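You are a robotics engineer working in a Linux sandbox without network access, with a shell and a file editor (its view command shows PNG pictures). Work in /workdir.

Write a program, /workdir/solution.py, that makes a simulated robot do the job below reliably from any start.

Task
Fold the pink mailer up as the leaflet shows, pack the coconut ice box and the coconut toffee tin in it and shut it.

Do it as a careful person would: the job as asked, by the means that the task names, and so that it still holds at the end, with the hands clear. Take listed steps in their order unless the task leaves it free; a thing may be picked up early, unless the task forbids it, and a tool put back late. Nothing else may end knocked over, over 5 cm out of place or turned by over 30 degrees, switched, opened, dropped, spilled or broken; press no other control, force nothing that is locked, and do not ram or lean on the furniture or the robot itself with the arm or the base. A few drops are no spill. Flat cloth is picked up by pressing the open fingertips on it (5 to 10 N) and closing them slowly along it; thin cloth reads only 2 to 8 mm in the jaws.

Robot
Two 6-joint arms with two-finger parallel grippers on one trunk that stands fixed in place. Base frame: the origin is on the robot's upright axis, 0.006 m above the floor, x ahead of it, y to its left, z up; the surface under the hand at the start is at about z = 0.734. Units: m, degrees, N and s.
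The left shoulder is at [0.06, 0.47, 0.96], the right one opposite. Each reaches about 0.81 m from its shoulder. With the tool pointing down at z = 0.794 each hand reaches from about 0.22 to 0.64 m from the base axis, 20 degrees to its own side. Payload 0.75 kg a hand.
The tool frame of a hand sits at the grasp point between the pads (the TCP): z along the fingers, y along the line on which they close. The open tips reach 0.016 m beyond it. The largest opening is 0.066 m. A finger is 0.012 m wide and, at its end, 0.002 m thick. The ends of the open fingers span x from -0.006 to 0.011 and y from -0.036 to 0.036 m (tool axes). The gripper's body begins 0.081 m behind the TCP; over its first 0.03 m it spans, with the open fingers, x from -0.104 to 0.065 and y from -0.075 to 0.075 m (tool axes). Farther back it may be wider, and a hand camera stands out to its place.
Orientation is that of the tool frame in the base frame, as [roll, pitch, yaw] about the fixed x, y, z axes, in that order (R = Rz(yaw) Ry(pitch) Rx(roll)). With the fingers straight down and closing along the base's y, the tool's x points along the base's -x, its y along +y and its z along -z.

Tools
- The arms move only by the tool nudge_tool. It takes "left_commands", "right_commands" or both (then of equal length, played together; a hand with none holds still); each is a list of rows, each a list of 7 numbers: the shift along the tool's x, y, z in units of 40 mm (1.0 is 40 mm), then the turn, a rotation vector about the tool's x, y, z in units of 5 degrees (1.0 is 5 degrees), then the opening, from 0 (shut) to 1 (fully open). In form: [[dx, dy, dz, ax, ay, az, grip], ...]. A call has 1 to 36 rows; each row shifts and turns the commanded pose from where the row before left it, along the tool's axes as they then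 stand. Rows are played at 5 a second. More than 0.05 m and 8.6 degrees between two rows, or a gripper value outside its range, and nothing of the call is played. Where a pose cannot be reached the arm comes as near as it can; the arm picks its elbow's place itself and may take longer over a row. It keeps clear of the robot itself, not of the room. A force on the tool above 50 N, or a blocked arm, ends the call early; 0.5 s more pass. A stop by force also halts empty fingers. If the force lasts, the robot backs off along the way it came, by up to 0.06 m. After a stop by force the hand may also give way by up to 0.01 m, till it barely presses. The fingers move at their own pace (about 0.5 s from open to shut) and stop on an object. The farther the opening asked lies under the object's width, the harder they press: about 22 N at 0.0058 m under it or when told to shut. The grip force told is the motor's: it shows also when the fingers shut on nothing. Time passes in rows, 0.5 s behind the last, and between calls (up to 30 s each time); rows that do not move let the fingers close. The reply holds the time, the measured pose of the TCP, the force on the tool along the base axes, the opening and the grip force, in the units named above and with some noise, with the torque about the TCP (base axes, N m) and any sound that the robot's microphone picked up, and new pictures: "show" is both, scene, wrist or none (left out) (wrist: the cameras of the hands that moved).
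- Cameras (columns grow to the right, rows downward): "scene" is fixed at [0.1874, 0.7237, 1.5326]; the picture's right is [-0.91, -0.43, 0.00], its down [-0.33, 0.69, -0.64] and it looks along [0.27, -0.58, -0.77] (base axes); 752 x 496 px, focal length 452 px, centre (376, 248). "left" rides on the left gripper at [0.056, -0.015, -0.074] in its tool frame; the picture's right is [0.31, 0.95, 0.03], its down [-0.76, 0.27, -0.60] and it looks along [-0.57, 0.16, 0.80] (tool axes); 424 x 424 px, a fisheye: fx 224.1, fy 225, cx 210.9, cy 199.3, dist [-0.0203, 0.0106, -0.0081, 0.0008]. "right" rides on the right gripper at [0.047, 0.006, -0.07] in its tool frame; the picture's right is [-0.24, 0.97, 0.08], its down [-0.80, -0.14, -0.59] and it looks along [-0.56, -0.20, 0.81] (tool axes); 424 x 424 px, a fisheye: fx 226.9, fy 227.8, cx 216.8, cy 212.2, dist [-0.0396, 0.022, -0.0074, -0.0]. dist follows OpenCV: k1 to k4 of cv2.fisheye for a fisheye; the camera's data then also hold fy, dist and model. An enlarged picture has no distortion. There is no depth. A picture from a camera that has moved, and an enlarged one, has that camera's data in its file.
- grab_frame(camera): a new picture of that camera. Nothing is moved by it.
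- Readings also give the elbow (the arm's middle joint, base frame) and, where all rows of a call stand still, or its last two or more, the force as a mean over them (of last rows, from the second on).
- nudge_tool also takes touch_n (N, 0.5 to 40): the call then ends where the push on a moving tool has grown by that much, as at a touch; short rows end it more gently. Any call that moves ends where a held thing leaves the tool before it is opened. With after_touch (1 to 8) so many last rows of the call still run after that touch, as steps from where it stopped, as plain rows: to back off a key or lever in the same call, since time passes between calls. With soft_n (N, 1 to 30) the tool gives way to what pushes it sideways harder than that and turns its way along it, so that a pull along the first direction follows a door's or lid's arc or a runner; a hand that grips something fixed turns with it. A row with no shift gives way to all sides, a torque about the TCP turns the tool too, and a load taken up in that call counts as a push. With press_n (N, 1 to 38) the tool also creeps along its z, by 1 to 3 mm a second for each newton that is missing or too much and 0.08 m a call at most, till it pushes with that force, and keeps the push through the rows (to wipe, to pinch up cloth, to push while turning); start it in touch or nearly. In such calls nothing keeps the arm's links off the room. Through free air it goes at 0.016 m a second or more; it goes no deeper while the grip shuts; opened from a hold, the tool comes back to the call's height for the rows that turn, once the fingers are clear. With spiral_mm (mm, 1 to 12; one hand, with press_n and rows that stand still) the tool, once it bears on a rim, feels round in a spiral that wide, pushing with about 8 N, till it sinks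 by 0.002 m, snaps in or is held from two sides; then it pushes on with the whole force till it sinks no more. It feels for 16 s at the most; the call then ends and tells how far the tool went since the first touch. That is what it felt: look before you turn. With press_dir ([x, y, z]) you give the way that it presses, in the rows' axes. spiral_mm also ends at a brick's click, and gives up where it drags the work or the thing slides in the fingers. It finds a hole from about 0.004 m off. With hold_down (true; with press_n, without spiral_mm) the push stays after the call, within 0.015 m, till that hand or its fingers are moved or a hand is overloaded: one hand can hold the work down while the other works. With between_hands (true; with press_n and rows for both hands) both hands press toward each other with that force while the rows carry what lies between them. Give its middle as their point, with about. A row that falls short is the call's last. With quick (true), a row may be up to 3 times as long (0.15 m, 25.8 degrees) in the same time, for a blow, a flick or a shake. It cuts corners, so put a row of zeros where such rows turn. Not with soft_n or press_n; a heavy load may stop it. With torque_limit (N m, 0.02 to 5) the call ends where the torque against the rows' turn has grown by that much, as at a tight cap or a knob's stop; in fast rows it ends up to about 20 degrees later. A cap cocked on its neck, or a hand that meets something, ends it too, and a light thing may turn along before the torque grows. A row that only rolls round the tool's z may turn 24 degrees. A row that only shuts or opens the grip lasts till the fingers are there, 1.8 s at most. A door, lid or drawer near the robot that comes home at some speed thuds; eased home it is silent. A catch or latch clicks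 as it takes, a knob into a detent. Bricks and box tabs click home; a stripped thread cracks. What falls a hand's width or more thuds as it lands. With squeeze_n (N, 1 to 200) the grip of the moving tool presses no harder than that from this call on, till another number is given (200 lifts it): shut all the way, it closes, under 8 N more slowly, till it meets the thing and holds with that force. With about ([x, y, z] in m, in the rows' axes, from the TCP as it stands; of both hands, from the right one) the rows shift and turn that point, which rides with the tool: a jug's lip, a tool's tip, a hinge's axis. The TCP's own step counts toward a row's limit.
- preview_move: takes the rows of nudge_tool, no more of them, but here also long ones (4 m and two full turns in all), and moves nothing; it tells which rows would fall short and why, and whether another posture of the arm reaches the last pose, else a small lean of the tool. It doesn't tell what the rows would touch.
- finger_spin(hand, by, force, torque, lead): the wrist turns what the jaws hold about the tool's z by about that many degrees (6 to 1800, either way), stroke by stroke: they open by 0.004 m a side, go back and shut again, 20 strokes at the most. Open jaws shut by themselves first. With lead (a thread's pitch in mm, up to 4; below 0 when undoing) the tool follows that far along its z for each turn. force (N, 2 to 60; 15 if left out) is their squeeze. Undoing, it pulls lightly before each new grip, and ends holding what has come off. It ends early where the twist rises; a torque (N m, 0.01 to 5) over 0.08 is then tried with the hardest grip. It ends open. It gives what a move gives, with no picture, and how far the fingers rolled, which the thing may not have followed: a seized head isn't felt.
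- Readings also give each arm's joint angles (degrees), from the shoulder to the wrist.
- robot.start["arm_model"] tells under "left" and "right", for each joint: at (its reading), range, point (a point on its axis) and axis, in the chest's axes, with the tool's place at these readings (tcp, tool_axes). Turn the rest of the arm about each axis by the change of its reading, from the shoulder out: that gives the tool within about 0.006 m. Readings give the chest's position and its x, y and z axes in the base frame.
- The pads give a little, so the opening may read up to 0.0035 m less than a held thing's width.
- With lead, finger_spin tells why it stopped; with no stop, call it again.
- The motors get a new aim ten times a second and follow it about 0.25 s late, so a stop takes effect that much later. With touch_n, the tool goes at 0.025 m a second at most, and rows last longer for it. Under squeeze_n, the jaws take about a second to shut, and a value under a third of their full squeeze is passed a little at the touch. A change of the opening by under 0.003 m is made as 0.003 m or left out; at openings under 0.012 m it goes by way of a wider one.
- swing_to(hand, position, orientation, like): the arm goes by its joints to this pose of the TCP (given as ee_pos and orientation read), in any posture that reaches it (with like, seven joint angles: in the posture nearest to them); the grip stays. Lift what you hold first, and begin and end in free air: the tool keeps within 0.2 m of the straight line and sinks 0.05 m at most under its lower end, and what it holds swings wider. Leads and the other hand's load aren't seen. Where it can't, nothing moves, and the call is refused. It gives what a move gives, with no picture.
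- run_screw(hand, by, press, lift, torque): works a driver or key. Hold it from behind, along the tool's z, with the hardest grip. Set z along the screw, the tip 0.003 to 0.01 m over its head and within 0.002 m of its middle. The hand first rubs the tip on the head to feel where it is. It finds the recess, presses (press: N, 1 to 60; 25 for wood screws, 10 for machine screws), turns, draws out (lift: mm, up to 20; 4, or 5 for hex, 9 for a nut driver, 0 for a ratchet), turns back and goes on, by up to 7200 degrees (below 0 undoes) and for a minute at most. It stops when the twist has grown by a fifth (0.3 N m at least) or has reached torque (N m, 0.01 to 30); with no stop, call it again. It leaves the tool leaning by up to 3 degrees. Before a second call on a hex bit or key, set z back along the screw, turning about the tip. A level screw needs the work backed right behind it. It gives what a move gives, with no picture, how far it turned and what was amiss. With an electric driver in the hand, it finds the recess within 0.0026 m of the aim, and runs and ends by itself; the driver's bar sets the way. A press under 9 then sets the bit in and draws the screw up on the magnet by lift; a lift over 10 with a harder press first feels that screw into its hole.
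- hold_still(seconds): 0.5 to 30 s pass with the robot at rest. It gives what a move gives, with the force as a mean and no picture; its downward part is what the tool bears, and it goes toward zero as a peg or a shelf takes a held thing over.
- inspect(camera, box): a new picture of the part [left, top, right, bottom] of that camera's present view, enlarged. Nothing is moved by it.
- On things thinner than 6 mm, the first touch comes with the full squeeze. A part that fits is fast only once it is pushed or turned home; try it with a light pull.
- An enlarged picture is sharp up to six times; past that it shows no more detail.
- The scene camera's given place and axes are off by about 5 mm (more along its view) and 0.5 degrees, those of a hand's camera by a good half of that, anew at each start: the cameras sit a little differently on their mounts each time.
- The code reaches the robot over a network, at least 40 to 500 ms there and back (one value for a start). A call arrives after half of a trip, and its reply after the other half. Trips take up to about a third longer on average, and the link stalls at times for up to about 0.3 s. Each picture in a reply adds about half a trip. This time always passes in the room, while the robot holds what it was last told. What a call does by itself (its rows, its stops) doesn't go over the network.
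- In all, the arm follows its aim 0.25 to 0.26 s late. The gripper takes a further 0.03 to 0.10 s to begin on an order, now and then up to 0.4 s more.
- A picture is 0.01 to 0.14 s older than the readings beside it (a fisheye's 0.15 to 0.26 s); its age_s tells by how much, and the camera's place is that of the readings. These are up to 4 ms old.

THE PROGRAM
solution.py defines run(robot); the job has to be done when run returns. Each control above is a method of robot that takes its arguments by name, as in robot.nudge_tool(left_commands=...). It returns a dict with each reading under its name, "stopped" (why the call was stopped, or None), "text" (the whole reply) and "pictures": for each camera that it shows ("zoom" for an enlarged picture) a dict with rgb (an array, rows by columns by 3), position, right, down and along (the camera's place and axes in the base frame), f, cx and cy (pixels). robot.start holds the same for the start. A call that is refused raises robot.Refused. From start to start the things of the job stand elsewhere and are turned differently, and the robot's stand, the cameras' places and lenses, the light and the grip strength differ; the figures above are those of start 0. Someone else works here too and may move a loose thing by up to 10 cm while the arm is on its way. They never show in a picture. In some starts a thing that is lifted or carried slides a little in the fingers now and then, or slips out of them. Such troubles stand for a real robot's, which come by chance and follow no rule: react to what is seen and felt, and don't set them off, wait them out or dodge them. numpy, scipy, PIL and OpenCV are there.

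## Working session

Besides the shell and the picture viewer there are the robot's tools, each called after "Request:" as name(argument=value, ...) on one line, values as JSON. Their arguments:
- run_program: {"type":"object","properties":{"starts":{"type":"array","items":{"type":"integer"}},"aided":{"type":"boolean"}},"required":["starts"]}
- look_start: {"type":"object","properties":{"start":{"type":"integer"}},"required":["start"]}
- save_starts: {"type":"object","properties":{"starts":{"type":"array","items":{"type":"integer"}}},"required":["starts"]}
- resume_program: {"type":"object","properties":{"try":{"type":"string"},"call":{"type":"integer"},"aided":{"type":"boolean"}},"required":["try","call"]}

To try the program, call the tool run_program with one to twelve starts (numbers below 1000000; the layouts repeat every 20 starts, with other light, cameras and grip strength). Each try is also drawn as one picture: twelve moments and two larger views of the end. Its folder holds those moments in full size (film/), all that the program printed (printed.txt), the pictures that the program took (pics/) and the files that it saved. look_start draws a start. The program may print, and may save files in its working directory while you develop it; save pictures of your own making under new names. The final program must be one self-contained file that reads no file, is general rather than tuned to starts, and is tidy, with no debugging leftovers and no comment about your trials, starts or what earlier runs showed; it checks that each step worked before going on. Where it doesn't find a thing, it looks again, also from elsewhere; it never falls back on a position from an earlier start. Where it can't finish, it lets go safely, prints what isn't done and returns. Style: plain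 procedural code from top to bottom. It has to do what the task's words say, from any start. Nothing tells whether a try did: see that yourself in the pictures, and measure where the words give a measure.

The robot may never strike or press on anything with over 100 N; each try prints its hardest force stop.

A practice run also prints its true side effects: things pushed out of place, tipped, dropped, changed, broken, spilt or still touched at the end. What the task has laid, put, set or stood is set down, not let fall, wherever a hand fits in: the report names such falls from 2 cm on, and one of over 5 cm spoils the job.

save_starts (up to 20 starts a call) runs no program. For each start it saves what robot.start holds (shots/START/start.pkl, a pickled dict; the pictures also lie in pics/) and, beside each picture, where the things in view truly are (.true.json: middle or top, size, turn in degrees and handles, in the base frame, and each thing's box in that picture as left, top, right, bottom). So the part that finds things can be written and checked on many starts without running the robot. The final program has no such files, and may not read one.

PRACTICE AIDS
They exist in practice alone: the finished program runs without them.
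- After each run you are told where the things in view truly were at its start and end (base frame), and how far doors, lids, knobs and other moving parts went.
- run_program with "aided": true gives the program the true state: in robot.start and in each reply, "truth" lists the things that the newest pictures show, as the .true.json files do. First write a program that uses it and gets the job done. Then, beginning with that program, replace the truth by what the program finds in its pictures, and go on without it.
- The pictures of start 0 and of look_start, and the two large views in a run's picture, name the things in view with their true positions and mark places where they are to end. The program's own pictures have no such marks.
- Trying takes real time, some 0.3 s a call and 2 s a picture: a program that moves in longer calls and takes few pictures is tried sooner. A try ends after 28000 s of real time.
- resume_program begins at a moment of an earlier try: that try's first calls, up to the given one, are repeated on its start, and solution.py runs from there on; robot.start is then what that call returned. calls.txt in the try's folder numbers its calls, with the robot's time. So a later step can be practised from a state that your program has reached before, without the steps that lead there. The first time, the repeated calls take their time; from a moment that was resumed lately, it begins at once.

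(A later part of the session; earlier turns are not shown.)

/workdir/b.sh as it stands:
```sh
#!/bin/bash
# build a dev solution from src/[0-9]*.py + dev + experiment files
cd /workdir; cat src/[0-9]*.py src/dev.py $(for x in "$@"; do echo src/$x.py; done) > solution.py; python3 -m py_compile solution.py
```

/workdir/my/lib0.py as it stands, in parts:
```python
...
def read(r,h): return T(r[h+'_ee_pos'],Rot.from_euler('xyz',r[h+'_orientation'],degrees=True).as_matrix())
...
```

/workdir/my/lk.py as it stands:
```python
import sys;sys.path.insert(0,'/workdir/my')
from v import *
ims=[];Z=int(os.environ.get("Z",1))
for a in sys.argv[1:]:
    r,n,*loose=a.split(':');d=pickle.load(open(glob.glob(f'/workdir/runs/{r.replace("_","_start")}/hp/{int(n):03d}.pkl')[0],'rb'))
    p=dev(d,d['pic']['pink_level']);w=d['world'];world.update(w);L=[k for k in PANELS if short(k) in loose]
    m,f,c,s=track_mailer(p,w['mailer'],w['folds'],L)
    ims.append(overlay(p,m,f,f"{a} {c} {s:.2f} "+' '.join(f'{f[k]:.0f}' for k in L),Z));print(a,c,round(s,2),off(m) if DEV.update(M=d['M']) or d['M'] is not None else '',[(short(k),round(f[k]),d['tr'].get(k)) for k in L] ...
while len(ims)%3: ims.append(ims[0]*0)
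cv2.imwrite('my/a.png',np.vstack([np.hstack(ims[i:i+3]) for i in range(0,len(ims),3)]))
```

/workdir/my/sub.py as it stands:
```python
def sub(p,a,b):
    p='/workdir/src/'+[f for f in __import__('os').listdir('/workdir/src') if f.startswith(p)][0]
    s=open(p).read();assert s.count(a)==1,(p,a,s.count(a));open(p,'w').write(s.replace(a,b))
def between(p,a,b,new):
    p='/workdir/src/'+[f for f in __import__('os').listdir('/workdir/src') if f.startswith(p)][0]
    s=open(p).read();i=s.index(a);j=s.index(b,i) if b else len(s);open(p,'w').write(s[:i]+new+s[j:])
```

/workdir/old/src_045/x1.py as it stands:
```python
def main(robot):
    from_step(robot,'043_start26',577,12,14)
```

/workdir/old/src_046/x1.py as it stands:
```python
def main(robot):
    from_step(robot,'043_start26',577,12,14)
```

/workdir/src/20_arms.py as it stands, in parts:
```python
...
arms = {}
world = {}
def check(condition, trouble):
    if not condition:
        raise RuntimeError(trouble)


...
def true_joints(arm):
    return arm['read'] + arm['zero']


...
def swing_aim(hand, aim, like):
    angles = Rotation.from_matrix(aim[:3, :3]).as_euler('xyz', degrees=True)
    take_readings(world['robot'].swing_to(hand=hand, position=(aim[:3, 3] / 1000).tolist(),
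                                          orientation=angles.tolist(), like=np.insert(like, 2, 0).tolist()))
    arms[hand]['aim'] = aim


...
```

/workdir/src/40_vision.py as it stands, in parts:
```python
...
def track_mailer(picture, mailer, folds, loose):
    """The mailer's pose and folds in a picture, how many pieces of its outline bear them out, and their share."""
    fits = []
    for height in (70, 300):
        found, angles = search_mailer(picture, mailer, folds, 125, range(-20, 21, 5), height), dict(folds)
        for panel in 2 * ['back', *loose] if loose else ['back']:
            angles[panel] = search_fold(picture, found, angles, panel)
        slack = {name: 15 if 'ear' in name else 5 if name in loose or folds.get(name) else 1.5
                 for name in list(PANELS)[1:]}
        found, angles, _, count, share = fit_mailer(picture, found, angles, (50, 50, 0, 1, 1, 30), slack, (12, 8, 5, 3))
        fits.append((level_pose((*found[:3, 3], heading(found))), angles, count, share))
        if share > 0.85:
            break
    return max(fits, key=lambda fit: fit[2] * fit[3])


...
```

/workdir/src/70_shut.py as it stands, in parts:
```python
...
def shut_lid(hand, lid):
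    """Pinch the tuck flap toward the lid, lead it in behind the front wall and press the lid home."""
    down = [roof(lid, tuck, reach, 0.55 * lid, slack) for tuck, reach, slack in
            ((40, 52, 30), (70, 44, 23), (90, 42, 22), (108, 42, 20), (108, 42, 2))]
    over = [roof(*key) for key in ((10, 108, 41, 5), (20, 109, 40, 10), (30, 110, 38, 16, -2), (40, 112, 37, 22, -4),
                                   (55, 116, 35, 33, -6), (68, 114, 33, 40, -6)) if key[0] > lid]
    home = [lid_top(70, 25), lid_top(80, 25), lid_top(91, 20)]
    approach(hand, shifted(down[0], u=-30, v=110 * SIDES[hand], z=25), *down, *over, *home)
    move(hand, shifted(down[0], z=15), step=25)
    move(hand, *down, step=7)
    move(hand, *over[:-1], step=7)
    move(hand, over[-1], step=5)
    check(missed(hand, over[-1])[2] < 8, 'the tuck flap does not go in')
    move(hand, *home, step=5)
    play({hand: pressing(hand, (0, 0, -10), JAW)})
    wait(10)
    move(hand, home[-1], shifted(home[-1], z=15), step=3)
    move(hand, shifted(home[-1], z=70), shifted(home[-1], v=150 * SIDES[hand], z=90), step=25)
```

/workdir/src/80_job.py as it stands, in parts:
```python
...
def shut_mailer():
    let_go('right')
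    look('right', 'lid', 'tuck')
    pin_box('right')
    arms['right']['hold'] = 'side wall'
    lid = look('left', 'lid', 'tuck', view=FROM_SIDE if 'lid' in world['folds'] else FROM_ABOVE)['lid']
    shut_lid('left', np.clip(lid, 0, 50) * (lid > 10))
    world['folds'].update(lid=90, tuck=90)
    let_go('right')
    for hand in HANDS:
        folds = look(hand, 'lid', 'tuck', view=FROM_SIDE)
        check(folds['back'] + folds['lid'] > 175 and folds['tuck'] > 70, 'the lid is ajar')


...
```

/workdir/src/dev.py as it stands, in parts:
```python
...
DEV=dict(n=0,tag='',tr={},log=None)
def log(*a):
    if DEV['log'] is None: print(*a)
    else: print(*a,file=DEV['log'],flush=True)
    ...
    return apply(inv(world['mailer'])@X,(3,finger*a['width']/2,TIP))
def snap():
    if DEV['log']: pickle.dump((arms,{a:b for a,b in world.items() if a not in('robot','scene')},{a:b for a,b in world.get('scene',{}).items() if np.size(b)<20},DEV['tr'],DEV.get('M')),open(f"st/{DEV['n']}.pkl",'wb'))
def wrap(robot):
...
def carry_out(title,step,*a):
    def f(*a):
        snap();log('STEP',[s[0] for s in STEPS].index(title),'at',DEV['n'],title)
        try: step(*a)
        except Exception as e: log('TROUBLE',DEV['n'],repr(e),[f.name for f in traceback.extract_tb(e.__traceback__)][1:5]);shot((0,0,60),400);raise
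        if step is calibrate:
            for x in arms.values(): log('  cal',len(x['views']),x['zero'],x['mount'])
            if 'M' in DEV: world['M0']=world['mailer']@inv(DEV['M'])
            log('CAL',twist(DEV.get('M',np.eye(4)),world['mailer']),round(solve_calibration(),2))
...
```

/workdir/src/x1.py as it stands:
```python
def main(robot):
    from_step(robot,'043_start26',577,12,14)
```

Request:
run_program(starts=[33,35,36,37,38,39], aided=true)

```text
start 33: the program ran to its end; ended at 1018 s after 558 calls; force stops 0; side effects: none; picture: runs/048_start33/film.png
truly, at the start (base frame, m): pink mailer middle [0.324, 0.075, 0.747], turned -85.0 degrees; coconut ice box middle [0.447, -0.259, 0.759], turned 95.0 degrees; pink mailer inside top [0.328, 0.075, 0.749], turned -85.0 degrees; coconut toffee tin middle [0.512, -0.321, 0.759], turned -165.0 degrees; pink mailer back wall middle [0.412, 0.082, 0.747], turned to -0.0 degrees (shut 90.0, open 0.0); pink mailer front wall middle [0.237, 0.067, 0.747], turned to 0.0 degrees (shut 90.0, open 0.0); pink mailer right outer wall middle [0.334, -0.04, 0.747], turned to -0.0 degrees (shut 90.0, open 0.0); pink mailer left outer wall middle [0.314, 0.189, 0.747], turned to -0.0 degrees (shut 90.0, open 0.0); pink mailer right back ear middle [0.42, -0.022, 0.747], turned to 0.0 degrees (shut 90.0, open 0.0); pink mailer left back ear middle [0.401, 0.187, 0.747], turned to 0.0 degrees (shut 90.0, open 0.0); pink mailer right front ear middle [0.247, -0.038, 0.747], turned to -0.0 degrees (shut 90.0, open 0.0); pink mailer right wall top middle [0.337, -0.075, 0.747], turned to 0.0 degrees (shut 90.0, open 0.0); pink mailer left front ear middle [0.228, 0.171, 0.747], turned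 to -0.0 degrees (shut 90.0, open 0.0); pink mailer lid middle [0.498, 0.09, 0.747], turned to -0.0 degrees (shut 90.0, open 0.0); pink mailer left wall top middle [0.311, 0.224, 0.747], turned to 0.0 degrees (shut 90.0, open 0.0); pink mailer right lid wing middle [0.507, -0.005, 0.747], turned to 0.0 degrees (shut 90.0, open 0.0)
truly, at the end (base frame, m): pink mailer middle [0.393, 0.083, 0.747], turned -89.0 degrees; black sweets tray middle [0.479, -0.284, 0.752], turned 53.0 degrees; pink mailer left wall top middle [0.391, 0.163, 0.81], turned to 90.7 degrees (shut 90.0, open 0.0); pink mailer left outer wall middle [0.391, 0.167, 0.779], turned to 89.6 degrees (shut 90.0, open 0.0); pink mailer left lid wing middle [0.393, 0.155, 0.785], turned to 90.7 degrees (shut 90.0, open 0.0)
truly, parts that move: pink mailer back wall turns from 90 (shut) to 0 (open) degrees: -0 at the start, -0.2 to 142 on the way, 91 at the end; pink mailer front wall turns from 90 (shut) to 0 (open) degrees: 0 at the start, 0 to 142.6 on the way, 89.3 at the end; pink mailer right outer wall turns from 90 (shut) to 0 (open) degrees: -0 at the start, -1 to 90.4 on the way, 89.6 at the end; pink mailer left outer wall turns from 90 (shut) to 0 (open) degrees: -0 at the start, -0 to 90.4 on the way, 89.6 at the end; pink mailer right back ear turns from 90 (shut) to 0 (open) degrees: 0 at the start, -11.6 to 150.3 on the way, 89.5 at the end; pink mailer left back ear turns from 90 (shut) to 0 (open) degrees: 0 at the start, -31.9 to 155.9 on the way, 89.5 at the end; pink mailer right front ear turns from 90 (shut) to 0 (open) degrees: -0 at the start, -12.4 to 159.7 on the way, 89.5 at the end; pink mailer right wall top turns from 90 (shut) to 0 (open) degrees: 0 at the start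, 0 to 98.9 on the way, 90.5 at the end
The mailer is folded, packed and shut.

start 35: the program ran to its end; ended at 1054 s after 548 calls; force stops 0; side effects: none; picture: runs/048_start35/film.png
truly, at the start (base frame, m): pink mailer middle [0.343, 0.15, 0.743], turned -91.0 degrees; coconut ice box middle [0.406, -0.207, 0.755], turned -69.0 degrees; pink mailer inside top [0.347, 0.15, 0.745], turned -91.0 degrees; coconut toffee tin middle [0.499, -0.217, 0.755], turned 11.0 degrees; pink mailer right inner wall middle [0.34, -0.034, 0.743], turned to 0.0 degrees (shut 90.0, open 0.0); pink mailer front wall middle [0.255, 0.151, 0.743], turned to 0.0 degrees (shut 90.0, open 0.0); pink mailer right outer wall middle [0.341, 0.035, 0.743], turned to -0.0 degrees (shut 90.0, open 0.0); pink mailer back wall middle [0.431, 0.148, 0.743], turned to -0.0 degrees (shut 90.0, open 0.0); pink mailer right front ear middle [0.255, 0.046, 0.743], turned to -0.0 degrees (shut 90.0, open 0.0); pink mailer right wall top middle [0.341, 0.0, 0.743], turned to 0.0 degrees (shut 90.0, open 0.0); pink mailer right back ear middle [0.428, 0.043, 0.743], turned to 0.0 degrees (shut 90.0, open 0.0); pink mailer left outer wall middle [0.345, 0.265, 0.743], turned to -0.0 degrees (shut 90.0, open 0.0); black sweets tray middle [0.451, -0.225, 0.748], turned 87.0 degrees; pink mailer left front ear middle [0.258, 0.256, 0.743], turned to -0.0 degrees (shut 90.0, open 0.0); pink mailer left back ear middle [0.431, 0.253, 0.743], turned to 0.0 degrees (shut 90.0, open 0.0); pink mailer left wall top middle [0.345, 0.299, 0.743], turned to 0.0 degrees (shut 90.0, open 0.0)
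truly, at the end (base frame, m): pink mailer middle [0.394, 0.086, 0.743], turned -84.0 degrees; pink mailer inside top [0.398, 0.086, 0.745], turned -84.0 degrees; pink mailer left wall top middle [0.386, 0.166, 0.807], turned to 85.4 degrees (shut 90.0, open 0.0); black sweets tray middle [0.451, -0.225, 0.748], turned 87.0 degrees; pink mailer left outer wall middle [0.385, 0.169, 0.775], turned to 89.6 degrees (shut 90.0, open 0.0); pink mailer left lid wing middle [0.388, 0.158, 0.781], turned to 89.1 degrees (shut 90.0, open 0.0); pink mailer left inner wall middle [0.386, 0.162, 0.776], turned to 94.0 degrees (shut 90.0, open 0.0)
truly, parts that move: pink mailer right inner wall turns from 90 (shut) to 0 (open) degrees: 0 at the start, 0 to 111.8 on the way, 88.9 at the end; pink mailer front wall turns from 90 (shut) to 0 (open) degrees: 0 at the start, 0 to 147.9 on the way, 89.5 at the end; pink mailer right outer wall turns from 90 (shut) to 0 (open) degrees: -0 at the start, -3.5 to 90.5 on the way, 89.6 at the end; pink mailer back wall turns from 90 (shut) to 0 (open) degrees: -0 at the start, -0.2 to 147.2 on the way, 90.9 at the end; pink mailer right front ear turns from 90 (shut) to 0 (open) degrees: -0 at the start, -27.5 to 160.8 on the way, 89.5 at the end; pink mailer right wall top turns from 90 (shut) to 0 (open) degrees: 0 at the start, -0.1 to 97.9 on the way, 90.5 at the end; pink mailer right back ear turns from 90 (shut) to 0 (open) degrees: 0 at the start, -26.3 to 156.7 on the way, 89.5 at the end; pink mailer left outer wall turns from 90 (shut) to 0 (open) degrees: -0 at the start, -0 to 90.4 on the way, 89.6 at the end
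The mailer is folded, packed and shut.

start 36: the program ran to its end; ended at 1220 s after 614 calls; force stops 0; side effects: none; picture: runs/048_start36/film.png
truly, at the start (base frame, m): pink mailer middle [0.362, 0.114, 0.744], turned -97.0 degrees; coconut ice box middle [0.368, -0.241, 0.757], turned -92.0 degrees; pink mailer inside top [0.366, 0.114, 0.746], turned -97.0 degrees; coconut toffee tin middle [0.271, -0.255, 0.756], turned -99.0 degrees; black sweets tray middle [0.328, -0.245, 0.749], turned -70.0 degrees; pink mailer right inner wall middle [0.341, -0.069, 0.744], turned to 0.0 degrees (shut 90.0, open 0.0); pink mailer front wall middle [0.275, 0.124, 0.744], turned to 0.0 degrees (shut 90.0, open 0.0); pink mailer right front ear middle [0.264, 0.02, 0.744], turned to -0.0 degrees (shut 90.0, open 0.0); pink mailer right wall top middle [0.345, -0.035, 0.744], turned to 0.0 degrees (shut 90.0, open 0.0); pink mailer right outer wall middle [0.349, 0.0, 0.744], turned to -0.0 degrees (shut 90.0, open 0.0); pink mailer right back ear middle [0.436, 0.0, 0.744], turned to 0.0 degrees (shut 90.0, open 0.0); pink mailer left front ear middle [0.289, 0.229, 0.744], turned to -0.0 degrees (shut 90.0, open 0.0); pink mailer back wall middle [0.45, 0.104, 0.744], turned to -0.0 degrees (shut 90.0, open 0.0); pink mailer left outer wall middle [0.376, 0.228, 0.744], turned to -0.0 degrees (shut 90.0, open 0.0); pink mailer right lid wing middle [0.525, -0.001, 0.744], turned to 0.0 degrees (shut 90.0, open 0.0); pink mailer left wall top middle [0.38, 0.263, 0.744], turned to 0.0 degrees (shut 90.0, open 0.0)
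truly, at the end (base frame, m): pink mailer inside top [0.395, 0.079, 0.746], turned -86.0 degrees; black sweets tray middle [0.328, -0.245, 0.749], turned -70.0 degrees; pink mailer left wall top middle [0.385, 0.159, 0.807], turned to 92.2 degrees (shut 90.0, open 0.0); pink mailer left outer wall middle [0.385, 0.162, 0.776], turned to 89.6 degrees (shut 90.0, open 0.0); pink mailer left lid wing middle [0.387, 0.151, 0.782], turned to 90.5 degrees (shut 90.0, open 0.0); pink mailer left inner wall middle [0.386, 0.155, 0.776], turned to 87.2 degrees (shut 90.0, open 0.0)
truly, parts that move: pink mailer right inner wall turns from 90 (shut) to 0 (open) degrees: 0 at the start, 0 to 113.7 on the way, 88.1 at the end; pink mailer front wall turns from 90 (shut) to 0 (open) degrees: 0 at the start, 0 to 148.5 on the way, 89.5 at the end; pink mailer right front ear turns from 90 (shut) to 0 (open) degrees: -0 at the start, -27.8 to 160 on the way, 89.5 at the end; pink mailer right wall top turns from 90 (shut) to 0 (open) degrees: 0 at the start, -0.2 to 98.9 on the way, 91.2 at the end; pink mailer right outer wall turns from 90 (shut) to 0 (open) degrees: -0 at the start, -6.5 to 90.5 on the way, 89.6 at the end; pink mailer right back ear turns from 90 (shut) to 0 (open) degrees: 0 at the start, -25.9 to 157.5 on the way, 89.5 at the end; pink mailer left front ear turns from 90 (shut) to 0 (open) degrees: -0 at the start, -39.7 to 160.6 on the way, 89.5 at the end; pink mailer back wall turns from 90 (shut) to 0 (open) degrees: -0 at the start, -0 to 147.1 on the way, 90.9 at the end
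Trouble at "shut the lid": the tuck flap does not go in.
Trouble at "shut the lid": the lid is ajar.
The mailer is folded, packed and shut.

start 37: the program ran to its end; ended at 930 s after 541 calls; force stops 0; side effects: none; picture: runs/048_start37/film.png
truly, at the start (base frame, m): pink mailer middle [0.358, 0.13, 0.749], turned -66.0 degrees; coconut ice box middle [0.55, -0.178, 0.761], turned -154.0 degrees; pink mailer inside top [0.361, 0.131, 0.75], turned -66.0 degrees; coconut toffee tin middle [0.578, -0.299, 0.76], turned -114.0 degrees; pink mailer front wall middle [0.278, 0.094, 0.749], turned to 0.0 degrees (shut 90.0, open 0.0); pink mailer left outer wall middle [0.311, 0.235, 0.749], turned to -0.0 degrees (shut 90.0, open 0.0); pink mailer left front ear middle [0.236, 0.19, 0.749], turned to -0.0 degrees (shut 90.0, open 0.0); pink mailer left wall top middle [0.297, 0.267, 0.749], turned to 0.0 degrees (shut 90.0, open 0.0); pink mailer back wall middle [0.438, 0.166, 0.749], turned to -0.0 degrees (shut 90.0, open 0.0); pink mailer left back ear middle [0.394, 0.261, 0.749], turned to 0.0 degrees (shut 90.0, open 0.0); pink mailer left inner wall middle [0.283, 0.298, 0.749], turned to 0.0 degrees (shut 90.0, open 0.0); pink mailer right outer wall middle [0.405, 0.025, 0.749], turned to -0.0 degrees (shut 90.0, open 0.0); pink mailer right front ear middle [0.322, -0.001, 0.749], turned to -0.0 degrees (shut 90.0, open 0.0); pink mailer right back ear middle [0.48, 0.069, 0.749], turned to 0.0 degrees (shut 90.0, open 0.0); pink mailer right wall top middle [0.419, -0.007, 0.749], turned to 0.0 degrees (shut 90.0, open 0.0); pink mailer lid middle [0.517, 0.201, 0.749], turned to -0.0 degrees (shut 90.0, open 0.0)
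truly, at the end (base frame, m): pink mailer inside top [0.401, 0.084, 0.75], turned -85.0 degrees; pink mailer left wall top middle [0.39, 0.163, 0.812], turned to 89.6 degrees (shut 90.0, open 0.0); pink mailer left outer wall middle [0.389, 0.166, 0.78], turned to 89.6 degrees (shut 90.0, open 0.0); pink mailer left lid wing middle [0.392, 0.155, 0.786], turned to 89.1 degrees (shut 90.0, open 0.0); pink mailer left inner wall middle [0.39, 0.159, 0.781], turned to 89.7 degrees (shut 90.0, open 0.0); black sweets tray middle [0.566, -0.228, 0.753], turned 11.0 degrees
truly, parts that move: pink mailer front wall turns from 90 (shut) to 0 (open) degrees: 0 at the start, -0.1 to 149.7 on the way, 89.5 at the end; pink mailer left outer wall turns from 90 (shut) to 0 (open) degrees: -0 at the start, -0 to 90.4 on the way, 89.6 at the end; pink mailer left front ear turns from 90 (shut) to 0 (open) degrees: -0 at the start, -39.8 to 160.1 on the way, 89.5 at the end; pink mailer left wall top turns from 90 (shut) to 0 (open) degrees: 0 at the start, 0 to 99 on the way, 89.6 at the end; pink mailer back wall turns from 90 (shut) to 0 (open) degrees: -0 at the start, -0.2 to 149.5 on the way, 90.9 at the end; pink mailer left back ear turns from 90 (shut) to 0 (open) degrees: 0 at the start, -38.9 to 157 on the way, 89.5 at the end; pink mailer left inner wall turns from 90 (shut) to 0 (open) degrees: 0 at the start, 0 to 112.2 on the way, 89.7 at the end; pink mailer right outer wall turns from 90 (shut) to 0 (open) degrees: -0 at the start, -8.1 to 90.4 on the way, 89.6 at the end
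The mailer is folded, packed and shut.

start 38: the program ran to its end; ended at 1016 s after 552 calls; force stops 0; side effects: none; picture: runs/048_start38/film.png
truly, at the start (base frame, m): pink mailer middle [0.323, 0.063, 0.733], turned -85.0 degrees; coconut ice box middle [0.457, -0.249, 0.745], turned -77.0 degrees; pink mailer inside top [0.327, 0.063, 0.734], turned -85.0 degrees; coconut toffee tin middle [0.392, -0.268, 0.745], turned -129.0 degrees; black sweets tray middle [0.434, -0.257, 0.737], turned -94.0 degrees; pink mailer right inner wall middle [0.34, -0.121, 0.733], turned to 0.0 degrees (shut 90.0, open 0.0); pink mailer left outer wall middle [0.312, 0.177, 0.733], turned to -0.0 degrees (shut 90.0, open 0.0); pink mailer back wall middle [0.411, 0.071, 0.733], turned to -0.0 degrees (shut 90.0, open 0.0); pink mailer left back ear middle [0.399, 0.175, 0.733], turned to 0.0 degrees (shut 90.0, open 0.0); pink mailer left wall top middle [0.309, 0.212, 0.733], turned to 0.0 degrees (shut 90.0, open 0.0); pink mailer front wall middle [0.236, 0.054, 0.733], turned to 0.0 degrees (shut 90.0, open 0.0); pink mailer right wall top middle [0.337, -0.086, 0.733], turned to 0.0 degrees (shut 90.0, open 0.0); pink mailer left front ear middle [0.227, 0.159, 0.733], turned to -0.0 degrees (shut 90.0, open 0.0); pink mailer left inner wall middle [0.305, 0.246, 0.733], turned to 0.0 degrees (shut 90.0, open 0.0); pink mailer right outer wall middle [0.334, -0.052, 0.733], turned to -0.0 degrees (shut 90.0, open 0.0); pink mailer right back ear middle [0.419, -0.034, 0.733], turned to 0.0 degrees (shut 90.0, open 0.0)
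truly, at the end (base frame, m): pink mailer middle [0.395, 0.085, 0.733], turned -85.0 degrees; pink mailer inside top [0.399, 0.085, 0.734], turned -85.0 degrees; black sweets tray middle [0.434, -0.257, 0.737], turned -94.0 degrees; pink mailer left wall top middle [0.388, 0.165, 0.796], turned to 86.2 degrees (shut 90.0, open 0.0); pink mailer left outer wall middle [0.387, 0.168, 0.765], turned to 89.6 degrees (shut 90.0, open 0.0); pink mailer left lid wing middle [0.39, 0.156, 0.77], turned to 91.5 degrees (shut 90.0, open 0.0)
truly, parts that move: pink mailer right inner wall turns from 90 (shut) to 0 (open) degrees: 0 at the start, -0.1 to 113 on the way, 89.8 at the end; pink mailer left outer wall turns from 90 (shut) to 0 (open) degrees: -0 at the start, -0 to 90.4 on the way, 89.6 at the end; pink mailer back wall turns from 90 (shut) to 0 (open) degrees: -0 at the start, -0.2 to 148.1 on the way, 90.9 at the end; pink mailer left back ear turns from 90 (shut) to 0 (open) degrees: 0 at the start, -38.5 to 159.2 on the way, 89.5 at the end; pink mailer left wall top turns from 90 (shut) to 0 (open) degrees: 0 at the start, -0.1 to 98.3 on the way, 86.2 at the end; pink mailer front wall turns from 90 (shut) to 0 (open) degrees: 0 at the start, 0 to 148.9 on the way, 89.5 at the end; pink mailer right wall top turns from 90 (shut) to 0 (open) degrees: 0 at the start, -0.1 to 99 on the way, 89.5 at the end; pink mailer left front ear turns from 90 (shut) to 0 (open) degrees: -0 at the start, -38.6 to 159 on the way, 89.5 at the end
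The mailer is folded, packed and shut.

start 39: the program ran to its end; ended at 993 s after 543 calls; force stops 0; side effects: none; picture: runs/048_start39/film.png
truly, at the start (base frame, m): pink mailer middle [0.317, -0.016, 0.749], turned -84.0 degrees; coconut ice box middle [0.492, -0.355, 0.762], turned -174.0 degrees; pink mailer inside top [0.321, -0.015, 0.751], turned -84.0 degrees; coconut toffee tin middle [0.428, -0.289, 0.762], turned -21.0 degrees; pink mailer left back ear middle [0.392, 0.098, 0.749], turned to 0.0 degrees (shut 90.0, open 0.0); pink mailer back wall middle [0.405, -0.007, 0.749], turned to -0.0 degrees (shut 90.0, open 0.0); pink mailer left outer wall middle [0.305, 0.099, 0.749], turned to -0.0 degrees (shut 90.0, open 0.0); pink mailer left wall top middle [0.301, 0.133, 0.749], turned to 0.0 degrees (shut 90.0, open 0.0); pink mailer left inner wall middle [0.298, 0.168, 0.749], turned to 0.0 degrees (shut 90.0, open 0.0); pink mailer left front ear middle [0.22, 0.08, 0.749], turned to -0.0 degrees (shut 90.0, open 0.0); pink mailer front wall middle [0.23, -0.025, 0.749], turned to 0.0 degrees (shut 90.0, open 0.0); pink mailer left lid wing middle [0.481, 0.097, 0.749], turned to 0.0 degrees (shut 90.0, open 0.0); pink mailer lid middle [0.49, 0.002, 0.749], turned to -0.0 degrees (shut 90.0, open 0.0); pink mailer right back ear middle [0.414, -0.111, 0.749], turned to 0.0 degrees (shut 90.0, open 0.0); pink mailer right outer wall middle [0.329, -0.13, 0.749], turned to -0.0 degrees (shut 90.0, open 0.0); pink mailer right inner wall middle [0.336, -0.199, 0.749], turned to 0.0 degrees (shut 90.0, open 0.0)
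truly, at the end (base frame, m): pink mailer middle [0.397, 0.088, 0.749], turned -86.0 degrees; pink mailer inside top [0.401, 0.088, 0.751], turned -86.0 degrees; black sweets tray middle [0.462, -0.313, 0.754], turned -149.0 degrees; pink mailer left wall top middle [0.391, 0.168, 0.812], turned to 91.1 degrees (shut 90.0, open 0.0); pink mailer left outer wall middle [0.391, 0.171, 0.781], turned to 89.6 degrees (shut 90.0, open 0.0); pink mailer left lid wing middle [0.393, 0.16, 0.787], turned to 90.3 degrees (shut 90.0, open 0.0); pink mailer left inner wall middle [0.392, 0.164, 0.781], turned to 88.2 degrees (shut 90.0, open 0.0); pink mailer lid middle [0.398, 0.088, 0.81], turned to 91.5 degrees (shut 90.0, open 0.0)
truly, parts that move: pink mailer left back ear turns from 90 (shut) to 0 (open) degrees: 0 at the start, -34.7 to 156.7 on the way, 89.5 at the end; pink mailer back wall turns from 90 (shut) to 0 (open) degrees: -0 at the start, -0.2 to 143.6 on the way, 90.9 at the end; pink mailer left outer wall turns from 90 (shut) to 0 (open) degrees: -0 at the start, -0 to 90.4 on the way, 89.6 at the end; pink mailer left wall top turns from 90 (shut) to 0 (open) degrees: 0 at the start, 0 to 99.1 on the way, 91.1 at the end; pink mailer left inner wall turns from 90 (shut) to 0 (open) degrees: 0 at the start, 0 to 117.1 on the way, 88.2 at the end; pink mailer left front ear turns from 90 (shut) to 0 (open) degrees: -0 at the start, -36.2 to 163.2 on the way, 89.5 at the end; pink mailer front wall turns from 90 (shut) to 0 (open) degrees: 0 at the start, 0 to 145.4 on the way, 89.4 at the end; pink mailer left lid wing turns from 90 (shut) to 0 (open) degrees: 0 at the start, 0 to 155.3 on the way, 90.3 at the end
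The mailer is folded, packed and shut.
```

```bash
cd /workdir && sed -i 's/shift_blank=0/shift_blank=2/' S && ./S 048; n=$(grep -m1 "^STEP 17" runs/048_start36/log.txt | awk '{print $4}'); K=1 ./T 36 $n 700 048 | grep -vE "withdraw|front_wall|go_and|pin_box|fold_wing" | sed -E 's/^LOOK ([0-9]+) .*off/L\1/'; ./P 048_start36 505 610 6 260
```

```text
== 048_start33 ['0.8'] {'shift_blank': 3, 'lift_ear': 3} roll 10 looks 49 0 ice 5.5 29.7 4 tin 0.5 -32.2  
== 048_start35 ['0.82'] {'lift_ear': 3} roll 10 looks 48 0 ice 5.9 30.1 3 tin 2. -32.1  LT=85
== 048_start36 ['0.75'] {'shift_blank': 0, 'shut_lid': 3} roll 10 looks 52 1 ice 5.7 34.1 5 tin -0.2 -33.6  
   TROUBLE 511 RuntimeError('the tuck flap does not go in') ['shut_mailer', 'shut_lid', 'check']
   TROUBLE 557 RuntimeError('the lid is ajar') ['shut_mailer', 'check']
== 048_start37 ['0.67'] {} roll 10 looks 48 1 ice 1.7 31.5 7 tin 4.7 -32.2  
== 048_start38 ['0.89'] {} roll 10 looks 51 6 ice 5. 34.7 5 tin 1. -29.5  
== 048_start39 ['0.79'] {} roll 10 looks 48 2 ice 4. 30.7 3 tin 1.3 -31.6  
FIND 424 toffee tin [352.7 24.7 764.1] in mailer [-0.2 -33.6] turn -6 w 58.3 q 0.89
STEP 17 at 424 fold the tuck flap
L427 [0.2 -0.6 0.1] 151 0.95 back=90
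431 carry l [-14 58 45] e[-2 1 0] F[-4 3 0] w2.4
  T434 @386,79,4
L434 [0. 1.4 -0.2] 130 0.93 back=90 tuck=-0
438 crease_tuck r [60 -80 201] e[-1 0 0] F[-6 -3 2] w50.0
439 crease_tuck r [60 -46 201] e[0 1 0] F[-6 -4 3] w1.6
440 crease_tuck r [36 -46 163] e[-4 3 -1] F[-7 -2 3] w1.6
441 crease_tuck r [36 -46 187] e[-2 2 -1] F[1 2 0] w1.6
442 crease_tuck r [36 -170 187] e[1 0 0] F[5 2 -4] w20.0
  T448 @388,80,4
L448 [-0.2 1.2 0.3] 109 0.89 back=90 tuck=58
STEP 18 at 448 fold the right wing in
L451 [-0.3 1.2 0.4] 112 0.9 back=89 RW=2
  T459 @390,84,8 tuck=58 RW=153
  T466 @390,83,6
L466 [-0.2 0.5 0.2] 114 0.92 back=89 RW=88
STEP 19 at 466 fold the left wing in
  T470  RW=89
L470 [0. 0.7 -0.] 118 0.9 back=90
  T476  RW=95
L476 [0.4 -0.7 -0.2] 112 0.84 back=89 LW=3
  T484 @393,81,4 LW=154
  T491  RW=98
L491 [0.1 0.4 -0.5] 114 0.88 back=89 LW=89
STEP 20 at 491 shut the lid
  T495  LW=91 RW=90
L495 [-0.1 1.2 0.3] 120 0.91 back=91 lid=-2 tuck=58
L502 [0.7 -0.5 0.1] 123 0.9 back=92 lid=-4 tuck=60
504 shut_lid l [56 0 230] e[-1 0 0] F[-7 10 -3] w63.2
506 shut_lid l [38 0 163] e[0 -1 2] F[6 -8 2] w44.4
  T507  tuck=104
508 shut_lid l [-28 0 102] e[-3 -4 4] F[-4 -1 6] w30.4
  T509 @396,81,3 lid=61
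510 shut_lid l [-34 0 83] e[3 -6 18] F[-3 4 18] w32.0
  T511 @398,79,2
TROUBLE 511 RuntimeError('the tuck flap does not go in') ['shut_mailer', 'shut_lid', 'check']
STEP 20 at 522 shut the lid
  T526 @398,77,2 lid=30 tuck=59
L526 [0.3 1. 0.3] 109 0.91 back=93 lid=26 tuck=40
L534 [0.6 -1.1 -0.5] 116 0.86 back=104 lid=10 tuck=37
536 shut_lid l [30 0 225] e[-1 1 0] F[-6 6 -3] w66.0
538 shut_lid l [21 0 156] e[2 1 0] F[6 -8 1] w44.4
  T539  lid=33
540 shut_lid l [-28 0 102] e[0 -1 2] F[1 0 2] w31.2
  T541  back=91 lid=73
542 shut_lid l [-34 0 83] e[2 -2 3] F[3 -2 3] w31.2
  T543  lid=84
544 shut_lid l [-57 0 54] e[0 -1 4] F[-5 7 7] w65.6
  T545 @388,79,6 tuck=54
546 shut_lid l [-60 5 46] e[3 -6 11] F[1 0 11] w66.0
550 shut_lid l [-57 0 68] e[0 0 0] F[-1 -1 -2] w65.6
  T551  lid=80 tuck=58
552 shut_lid l [-57 150 144] e[0 -1 0] F[4 -4 -1] w65.6
  T553  lid=53
  T557 @389,77,6
L557 [-0.2 -1. -0.2] 141 0.92 back=89 lid=54 tuck=57
TROUBLE 557 RuntimeError('the lid is ajar') ['shut_mailer', 'check']
STEP 20 at 568 shut the lid
L572 [-0.5 1.1 -0.5] 106 0.92 back=90 lid=57 tuck=76
L579 [0.2 -2.3 -0.3] 101 0.55 back=69 lid=79 tuck=32
L582 [1.1 -0.8 -0.2] 121 0.88 back=90 LI=95 tuck=62 LBE=92 LW=90 LO=89 LT=84 front=89 LFE=83 lid=52
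584 shut_lid l [-50 0 167] e[-1 2 0] F[-2 6 -1] w65.6
586 shut_lid l [-24 0 108] e[-1 -2 2] F[1 -3 0] w48.0
  T587  back=88 lid=56 tuck=101
! 588 ['stopped in row 2 (left hand): the held thing left the tool; the commanded pose is now the measured one']
589 shut_lid l [-28 0 102] e[-2 -2 1] F[-1 0 3] w30.0
  T590  lid=60 tuck=112
591 shut_lid l [-34 0 83] e[-1 -2 1] F[-1 0 2] w30.0
  T592 @392,77,5 lid=72 tuck=107
593 shut_lid l [-57 0 54] e[0 0 2] F[-3 6 2] w66.0
  T594  lid=90 tuck=90
595 shut_lid l [-60 6 44] e[2 -4 7] F[0 -4 12] w66.0
599 shut_lid l [-57 0 68] e[1 1 -1] F[0 0 -3] w66.0
  T600 @392,79,4
601 shut_lid l [-57 150 144] e[0 -2 0] F[3 -5 -1] w66.0
  T602  back=91
L606 [0.3 -1.9 -0.3] 128 0.96 back=90 lid=90 tuck=90
L610 [-0.2 1.3 0.3] 129 0.97 back=90 lid=90 tuck=90
[505, 507, 509, 511, 512, 537, 539, 541, 543, 545, 547, 549, 551, 553, 558, 585, 587, 590, 592, 594, 596, 598, 600, 602]
```

View /workdir/my/a.png

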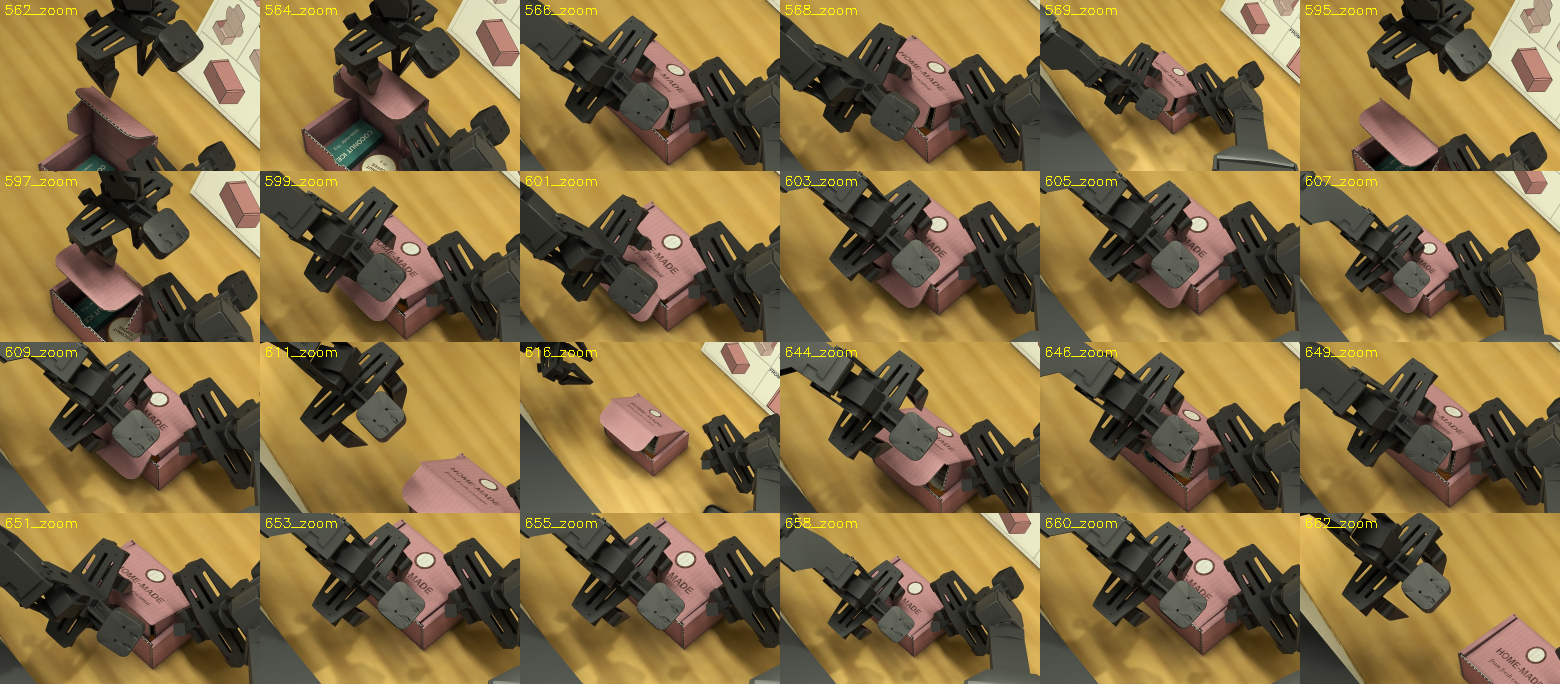

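```bash
cd /workdir && for d in runs/04[678]_*; do r=${d:5:3}; s=${d: -2}; n=$(grep -m1 "^STEP 20" $d/log.txt | awk '{print $4}'); [ -z "$n" ] && continue; echo -n "$s: "; grep -m1 -A1 -E "shut_lid l \[ *-28" $d/log.txt | sed -E 's/.*err (\[[^]]*\]).*/\1/; s/.*(lid=[0-9]+ tuck=[0-9]+).*/\1/; s/^ +T.*//' | tr '\n' ' '; echo -n '|'; done; echo; python3 - <<'E'
exec(open('/workdir/my/sub.py').read())
sub('70',"""((10, 108, 41, 5), (20, 109, 40, 10), (30, 110, 38, 16, -2), (40, 112, 37, 22, -4),
                                   (55, 116, 35, 33, -6), (68, 114, 33, 40, -6))""","""((10, 109, 41, 5), (20, 112, 40, 10), (30, 116, 39, 16), (40, 121, 38, 22),
                                   (55, 127, 37, 33), (68, 122, 33, 40))""")
sub('40',"""        for panel in 2 * ['back', *loose] if loose else ['back']:
""","""        for panel in loose * min(len(loose), 2):
""")
sub('40',"""    fits = []
    for height""","""    fits, loose = [], [*loose] if folds.get('left outer') else ['back', *loose]
    for height""")
sub('80',"""    shut_lid('left', np.clip(lid, 0, 50) * (lid > 10))
""","""    world['folds']['lid'] = 40
    shut_lid('left', np.clip(lid, 0, 50) * (lid > 10))
""")
E
python3 my/lk.py 048_36:526:lid:tuck 048_36:534:lid:tuck 048_36:579:lid:tuck; echo "def main(robot): from_step(robot,'048_start36',491,20)" > src/x1.py; ./b.sh x1
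```

```text
20: |24: |31: |25: |27: |28: |29: |30: |32: |33: |35: |36: |37: |38: |39: |
048_36:526:lid:tuck 113 0.96 [0.2 0.8 0. ] [('lid', 30, 30.4), ('tuck', 58, 59.0)]
048_36:534:lid:tuck 116 0.95 [ 0.6 -0.9 -0.1] [('lid', 29, 30.4), ('tuck', 58, 59.0)]
048_36:579:lid:tuck 112 0.67 [ 0.  -2.8  0.3] [('lid', 64, 53.3), ('tuck', 49, 58.5)]
```

Request:
resume_program(try="048_start36", call=491, aided=true)

```text
start 36: the program ran to its end; ended at 1117 s after 84 calls; force stops 0; side effects: none; picture: runs/049_start36/film.png
truly, at the start (base frame, m): pink mailer middle [0.362, 0.114, 0.744], turned -97.0 degrees; coconut ice box middle [0.368, -0.241, 0.757], turned -92.0 degrees; pink mailer inside top [0.366, 0.114, 0.746], turned -97.0 degrees; coconut toffee tin middle [0.271, -0.255, 0.756], turned -99.0 degrees; black sweets tray middle [0.328, -0.245, 0.749], turned -70.0 degrees; pink mailer right inner wall middle [0.341, -0.069, 0.744], turned to 0.0 degrees (shut 90.0, open 0.0); pink mailer front wall middle [0.275, 0.124, 0.744], turned to 0.0 degrees (shut 90.0, open 0.0); pink mailer right front ear middle [0.264, 0.02, 0.744], turned to -0.0 degrees (shut 90.0, open 0.0); pink mailer right wall top middle [0.345, -0.035, 0.744], turned to 0.0 degrees (shut 90.0, open 0.0); pink mailer right outer wall middle [0.349, 0.0, 0.744], turned to -0.0 degrees (shut 90.0, open 0.0); pink mailer right back ear middle [0.436, 0.0, 0.744], turned to 0.0 degrees (shut 90.0, open 0.0); pink mailer left front ear middle [0.289, 0.229, 0.744], turned to -0.0 degrees (shut 90.0, open 0.0); pink mailer back wall middle [0.45, 0.104, 0.744], turned to -0.0 degrees (shut 90.0, open 0.0); pink mailer left outer wall middle [0.376, 0.228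, 0.744], turned to -0.0 degrees (shut 90.0, open 0.0); pink mailer right lid wing middle [0.525, -0.001, 0.744], turned to 0.0 degrees (shut 90.0, open 0.0); pink mailer left wall top middle [0.38, 0.263, 0.744], turned to 0.0 degrees (shut 90.0, open 0.0)
truly, at the end (base frame, m): pink mailer middle [0.346, -0.015, 0.744], turned 21.0 degrees; coconut ice box middle [0.3, -0.027, 0.756], turned -67.0 degrees; pink mailer inside top [0.344, -0.011, 0.746], turned 21.0 degrees; coconut toffee tin middle [0.348, 0.01, 0.755], turned -141.0 degrees; pink mailer tuck flap middle [0.301, 0.101, 0.92], turned to 45.1 degrees (shut 90.0, open 0.0); black sweets tray middle [0.328, -0.245, 0.749], turned -70.0 degrees; pink mailer right lid wing middle [0.387, 0.081, 0.865], turned to 88.9 degrees (shut 90.0, open 0.0); pink mailer lid middle [0.313, 0.071, 0.85], turned to -37.9 degrees (shut 90.0, open 0.0)
truly, parts that move: pink mailer right inner wall turns from 90 (shut) to 0 (open) degrees: 0 at the start, 0 to 113.7 on the way, 88.6 at the end; pink mailer front wall turns from 90 (shut) to 0 (open) degrees: 0 at the start, 0 to 148.5 on the way, 89.4 at the end; pink mailer right front ear turns from 90 (shut) to 0 (open) degrees: -0 at the start, -27.8 to 160 on the way, 89.5 at the end; pink mailer right wall top turns from 90 (shut) to 0 (open) degrees: 0 at the start, -0.2 to 98.9 on the way, 90.7 at the end; pink mailer right outer wall turns from 90 (shut) to 0 (open) degrees: -0 at the start, -6.5 to 90.5 on the way, 89.6 at the end; pink mailer right back ear turns from 90 (shut) to 0 (open) degrees: 0 at the start, -25.9 to 157.5 on the way, 89.5 at the end; pink mailer left front ear turns from 90 (shut) to 0 (open) degrees: -0 at the start, -39.7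 to 160.6 on the way, 89.5 at the end; pink mailer back wall turns from 90 (shut) to 0 (open) degrees: -0 at the start, -0 to 147.1 on the way, 89 at the end
Trouble at "shut the lid": the mailer does not look as expected.
Trouble at "shut the lid": the mailer does not look as expected.
Trouble at "shut the lid": the mailer does not look as expected.
Trouble at "shut the lid": the mailer does not look as expected.
```

```bash
cd /workdir && K=1 J=1 ./T 36 0 520 049 | head -30; sed -n '489,502p' runs/049_start36/calls.txt | cut -c1-220; sed -n '489,502p' runs/048_start36/calls.txt | cut -c1-120; ls runs/049_start36/pics | head -8
```

```text
STEP 20 at 491 shut the lid
! 492 ['stopped (right hand): the arm was blocked; the commanded pose is now the measured one']
493 go_and_open r [-60 -135 180] e[16 2 -39] F[-1 -2 0] w66.0 [58 28 82 -11 61 47]
  T495 @348,-18,109 front=89 lid=-42 tuck=43 LFE=90 LO=90 LT=89 LI=90 LW=89 RFE=90 RT=91 RI=89 RW=89
LOOK 495 [350.3 -11.8 17.4] moved [-45.9 -95.1 13.5] off [-1.4 4.6 -92.] 12 0.1 back=90 tuck=57 lid=87
  T498  back=89 LBE=90
LOOK 498 [303.7 121.7 12.6] moved [-92.5 38.4 8.7] off [-48. 138.1 -96.7] 91 0.55 RT=6 tuck=80 RBE=90 front=85 back=111 RI=16 RFE=90 RW=90 RO=67 lid=1
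LOOK 501 [302.2 122. 13.1] moved [-93.9 38.7 9.2] off [-49.4 138.4 -96.3] 87 0.45 RT=85 tuck=73 RBE=-11 front=86 back=90 RI=95 RFE=91 RW=-3 RO=90 lid=16
  T504  RBE=90
LOOK 504 [319.2 12.1 7.7] moved [-77. -71.2 3.8] off [-32.5 28.5 -101.7] 44 0.26 RT=85 tuck=58 RBE=81 front=130 back=99 RI=95 RFE=80 RW=90 RO=88 lid=-1
  T507  RO=90
LOOK 507 [317.2 11.4 6.8] moved [-79. -71.9 2.9] off [-34.5 27.8 -102.6] 45 0.27 RT=85 tuck=60 RBE=81 front=100 back=93 RI=95 RFE=78 RW=90 RO=90 lid=4
TROUBLE 507 RuntimeError('the mailer does not look as expected') ['shut_mailer', 'look']
509 withdraw l [-83 59 192] e[-7 1 -5] F[1 1 -1] w66.0 [63 6 108 -22 58 79]
510 withdraw l [-111 62 250] e[-6 -1 1] F[1 1 -4] w66.0 [67 0 103 -20 69 78]
511 withdraw l [-111 62 250] e[-6 -1 2] F[0 1 -4] w66.0 [67 0 103 -20 69 78]
STEP 20 at 515 shut the lid
  T518 @346,-15,111 lid=-38
LOOK 518 [299.1 123.9 13.9] moved [-97.1 40.6 10.] off [-50.6 137.3 -97.5] 66 0.54 back=87 tuck=60 lid=40
489 990.9 s nudge_tool
490 992.3 s hold_still
491 992.6 s grab_frame
492 995.6 s swing_to
493 997.2 s nudge_tool
494 998.5 s hold_still
495 998.9 s grab_frame
496 1001.5 s swing_to
497 1002.9 s hold_still
498 1003.2 s grab_frame
499 1006.0 s swing_to
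500 1007.4 s hold_still
501 1007.7 s grab_frame
502 1010.4 s swing_to
489 990.9 s nudge_tool
490 992.3 s hold_still
491 992.6 s grab_frame
492 995.7 s nudge_tool
493 998.0 s swing_to
494 999.3 s hold_still
495 999.7 s grab_frame
496 1002.5 s swing_to
497 1004.5 s nudge_tool
498 1006.2 s nudge_tool
499 1007.8 s nudge_tool
500 1009.7 s swing_to
501 1011.1 s hold_still
502 1011.4 s grab_frame
548_left.json
548_left.png
552_right.json
552_right.png
555_right.json
555_right.png
558_right.json
558_right.png
```

View /workdir/runs/049_start36/film.png

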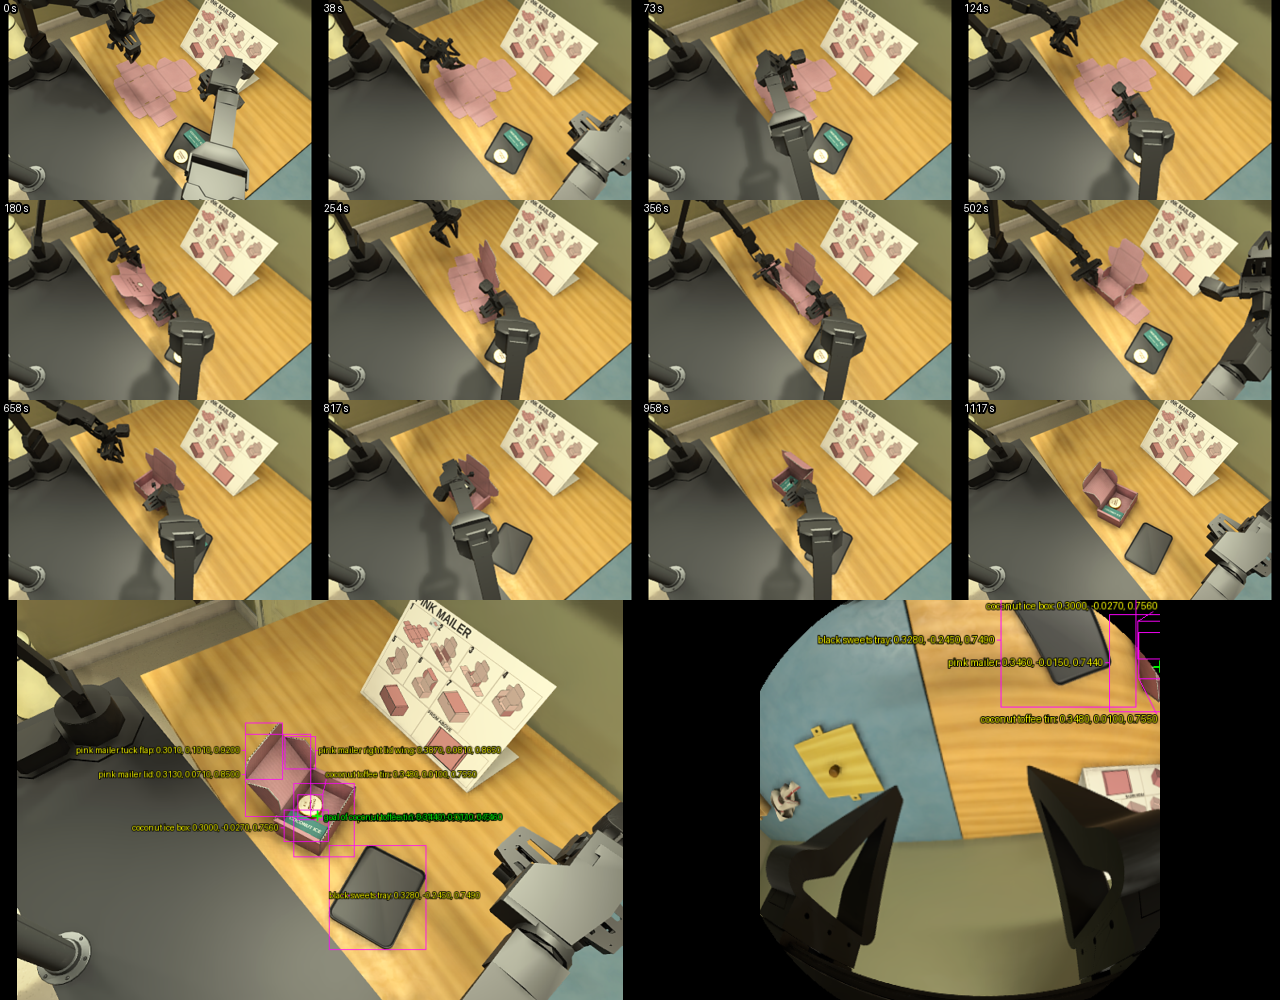

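```bash
cd /workdir && python3 - <<'E'
exec(open('/workdir/my/sub.py').read())
sub('20',"""    angles = Rotation.from_matrix(aim[:3, :3]).as_euler('xyz', degrees=True)
""","""    arm, angles = arms[hand], Rotation.from_matrix(aim[:3, :3]).as_euler('xyz', degrees=True)
""")
sub('20',"""    arms[hand]['aim'] = aim
""","""    arm['aim'] = aim
    if world['reply']['stopped']:
        arm.update(aim=arm['read_tool'], q=true_joints(arm))
        check('left the tool' in world['reply']['text'], f'the {hand} arm was stopped in a swing')
""")
s=open('src/dev.py').read()
s=s.replace("""def snap():
    if DEV['log']: pickle""","""def snap(step=False):
    if DEV.get('kept')==DEV['n']: return
    if step: DEV['kept']=DEV['n']
    if DEV['log']: pickle""").replace("snap();log('STEP'","snap(True);log('STEP'")
open('src/dev.py','w').write(s)
E
echo "def main(robot): resume(robot,'048_start36',491);arms['right']['hold']='front wall';carry_out(*STEPS[20])" > src/x1.py; ./b.sh x1
```

```text
(no output)
```

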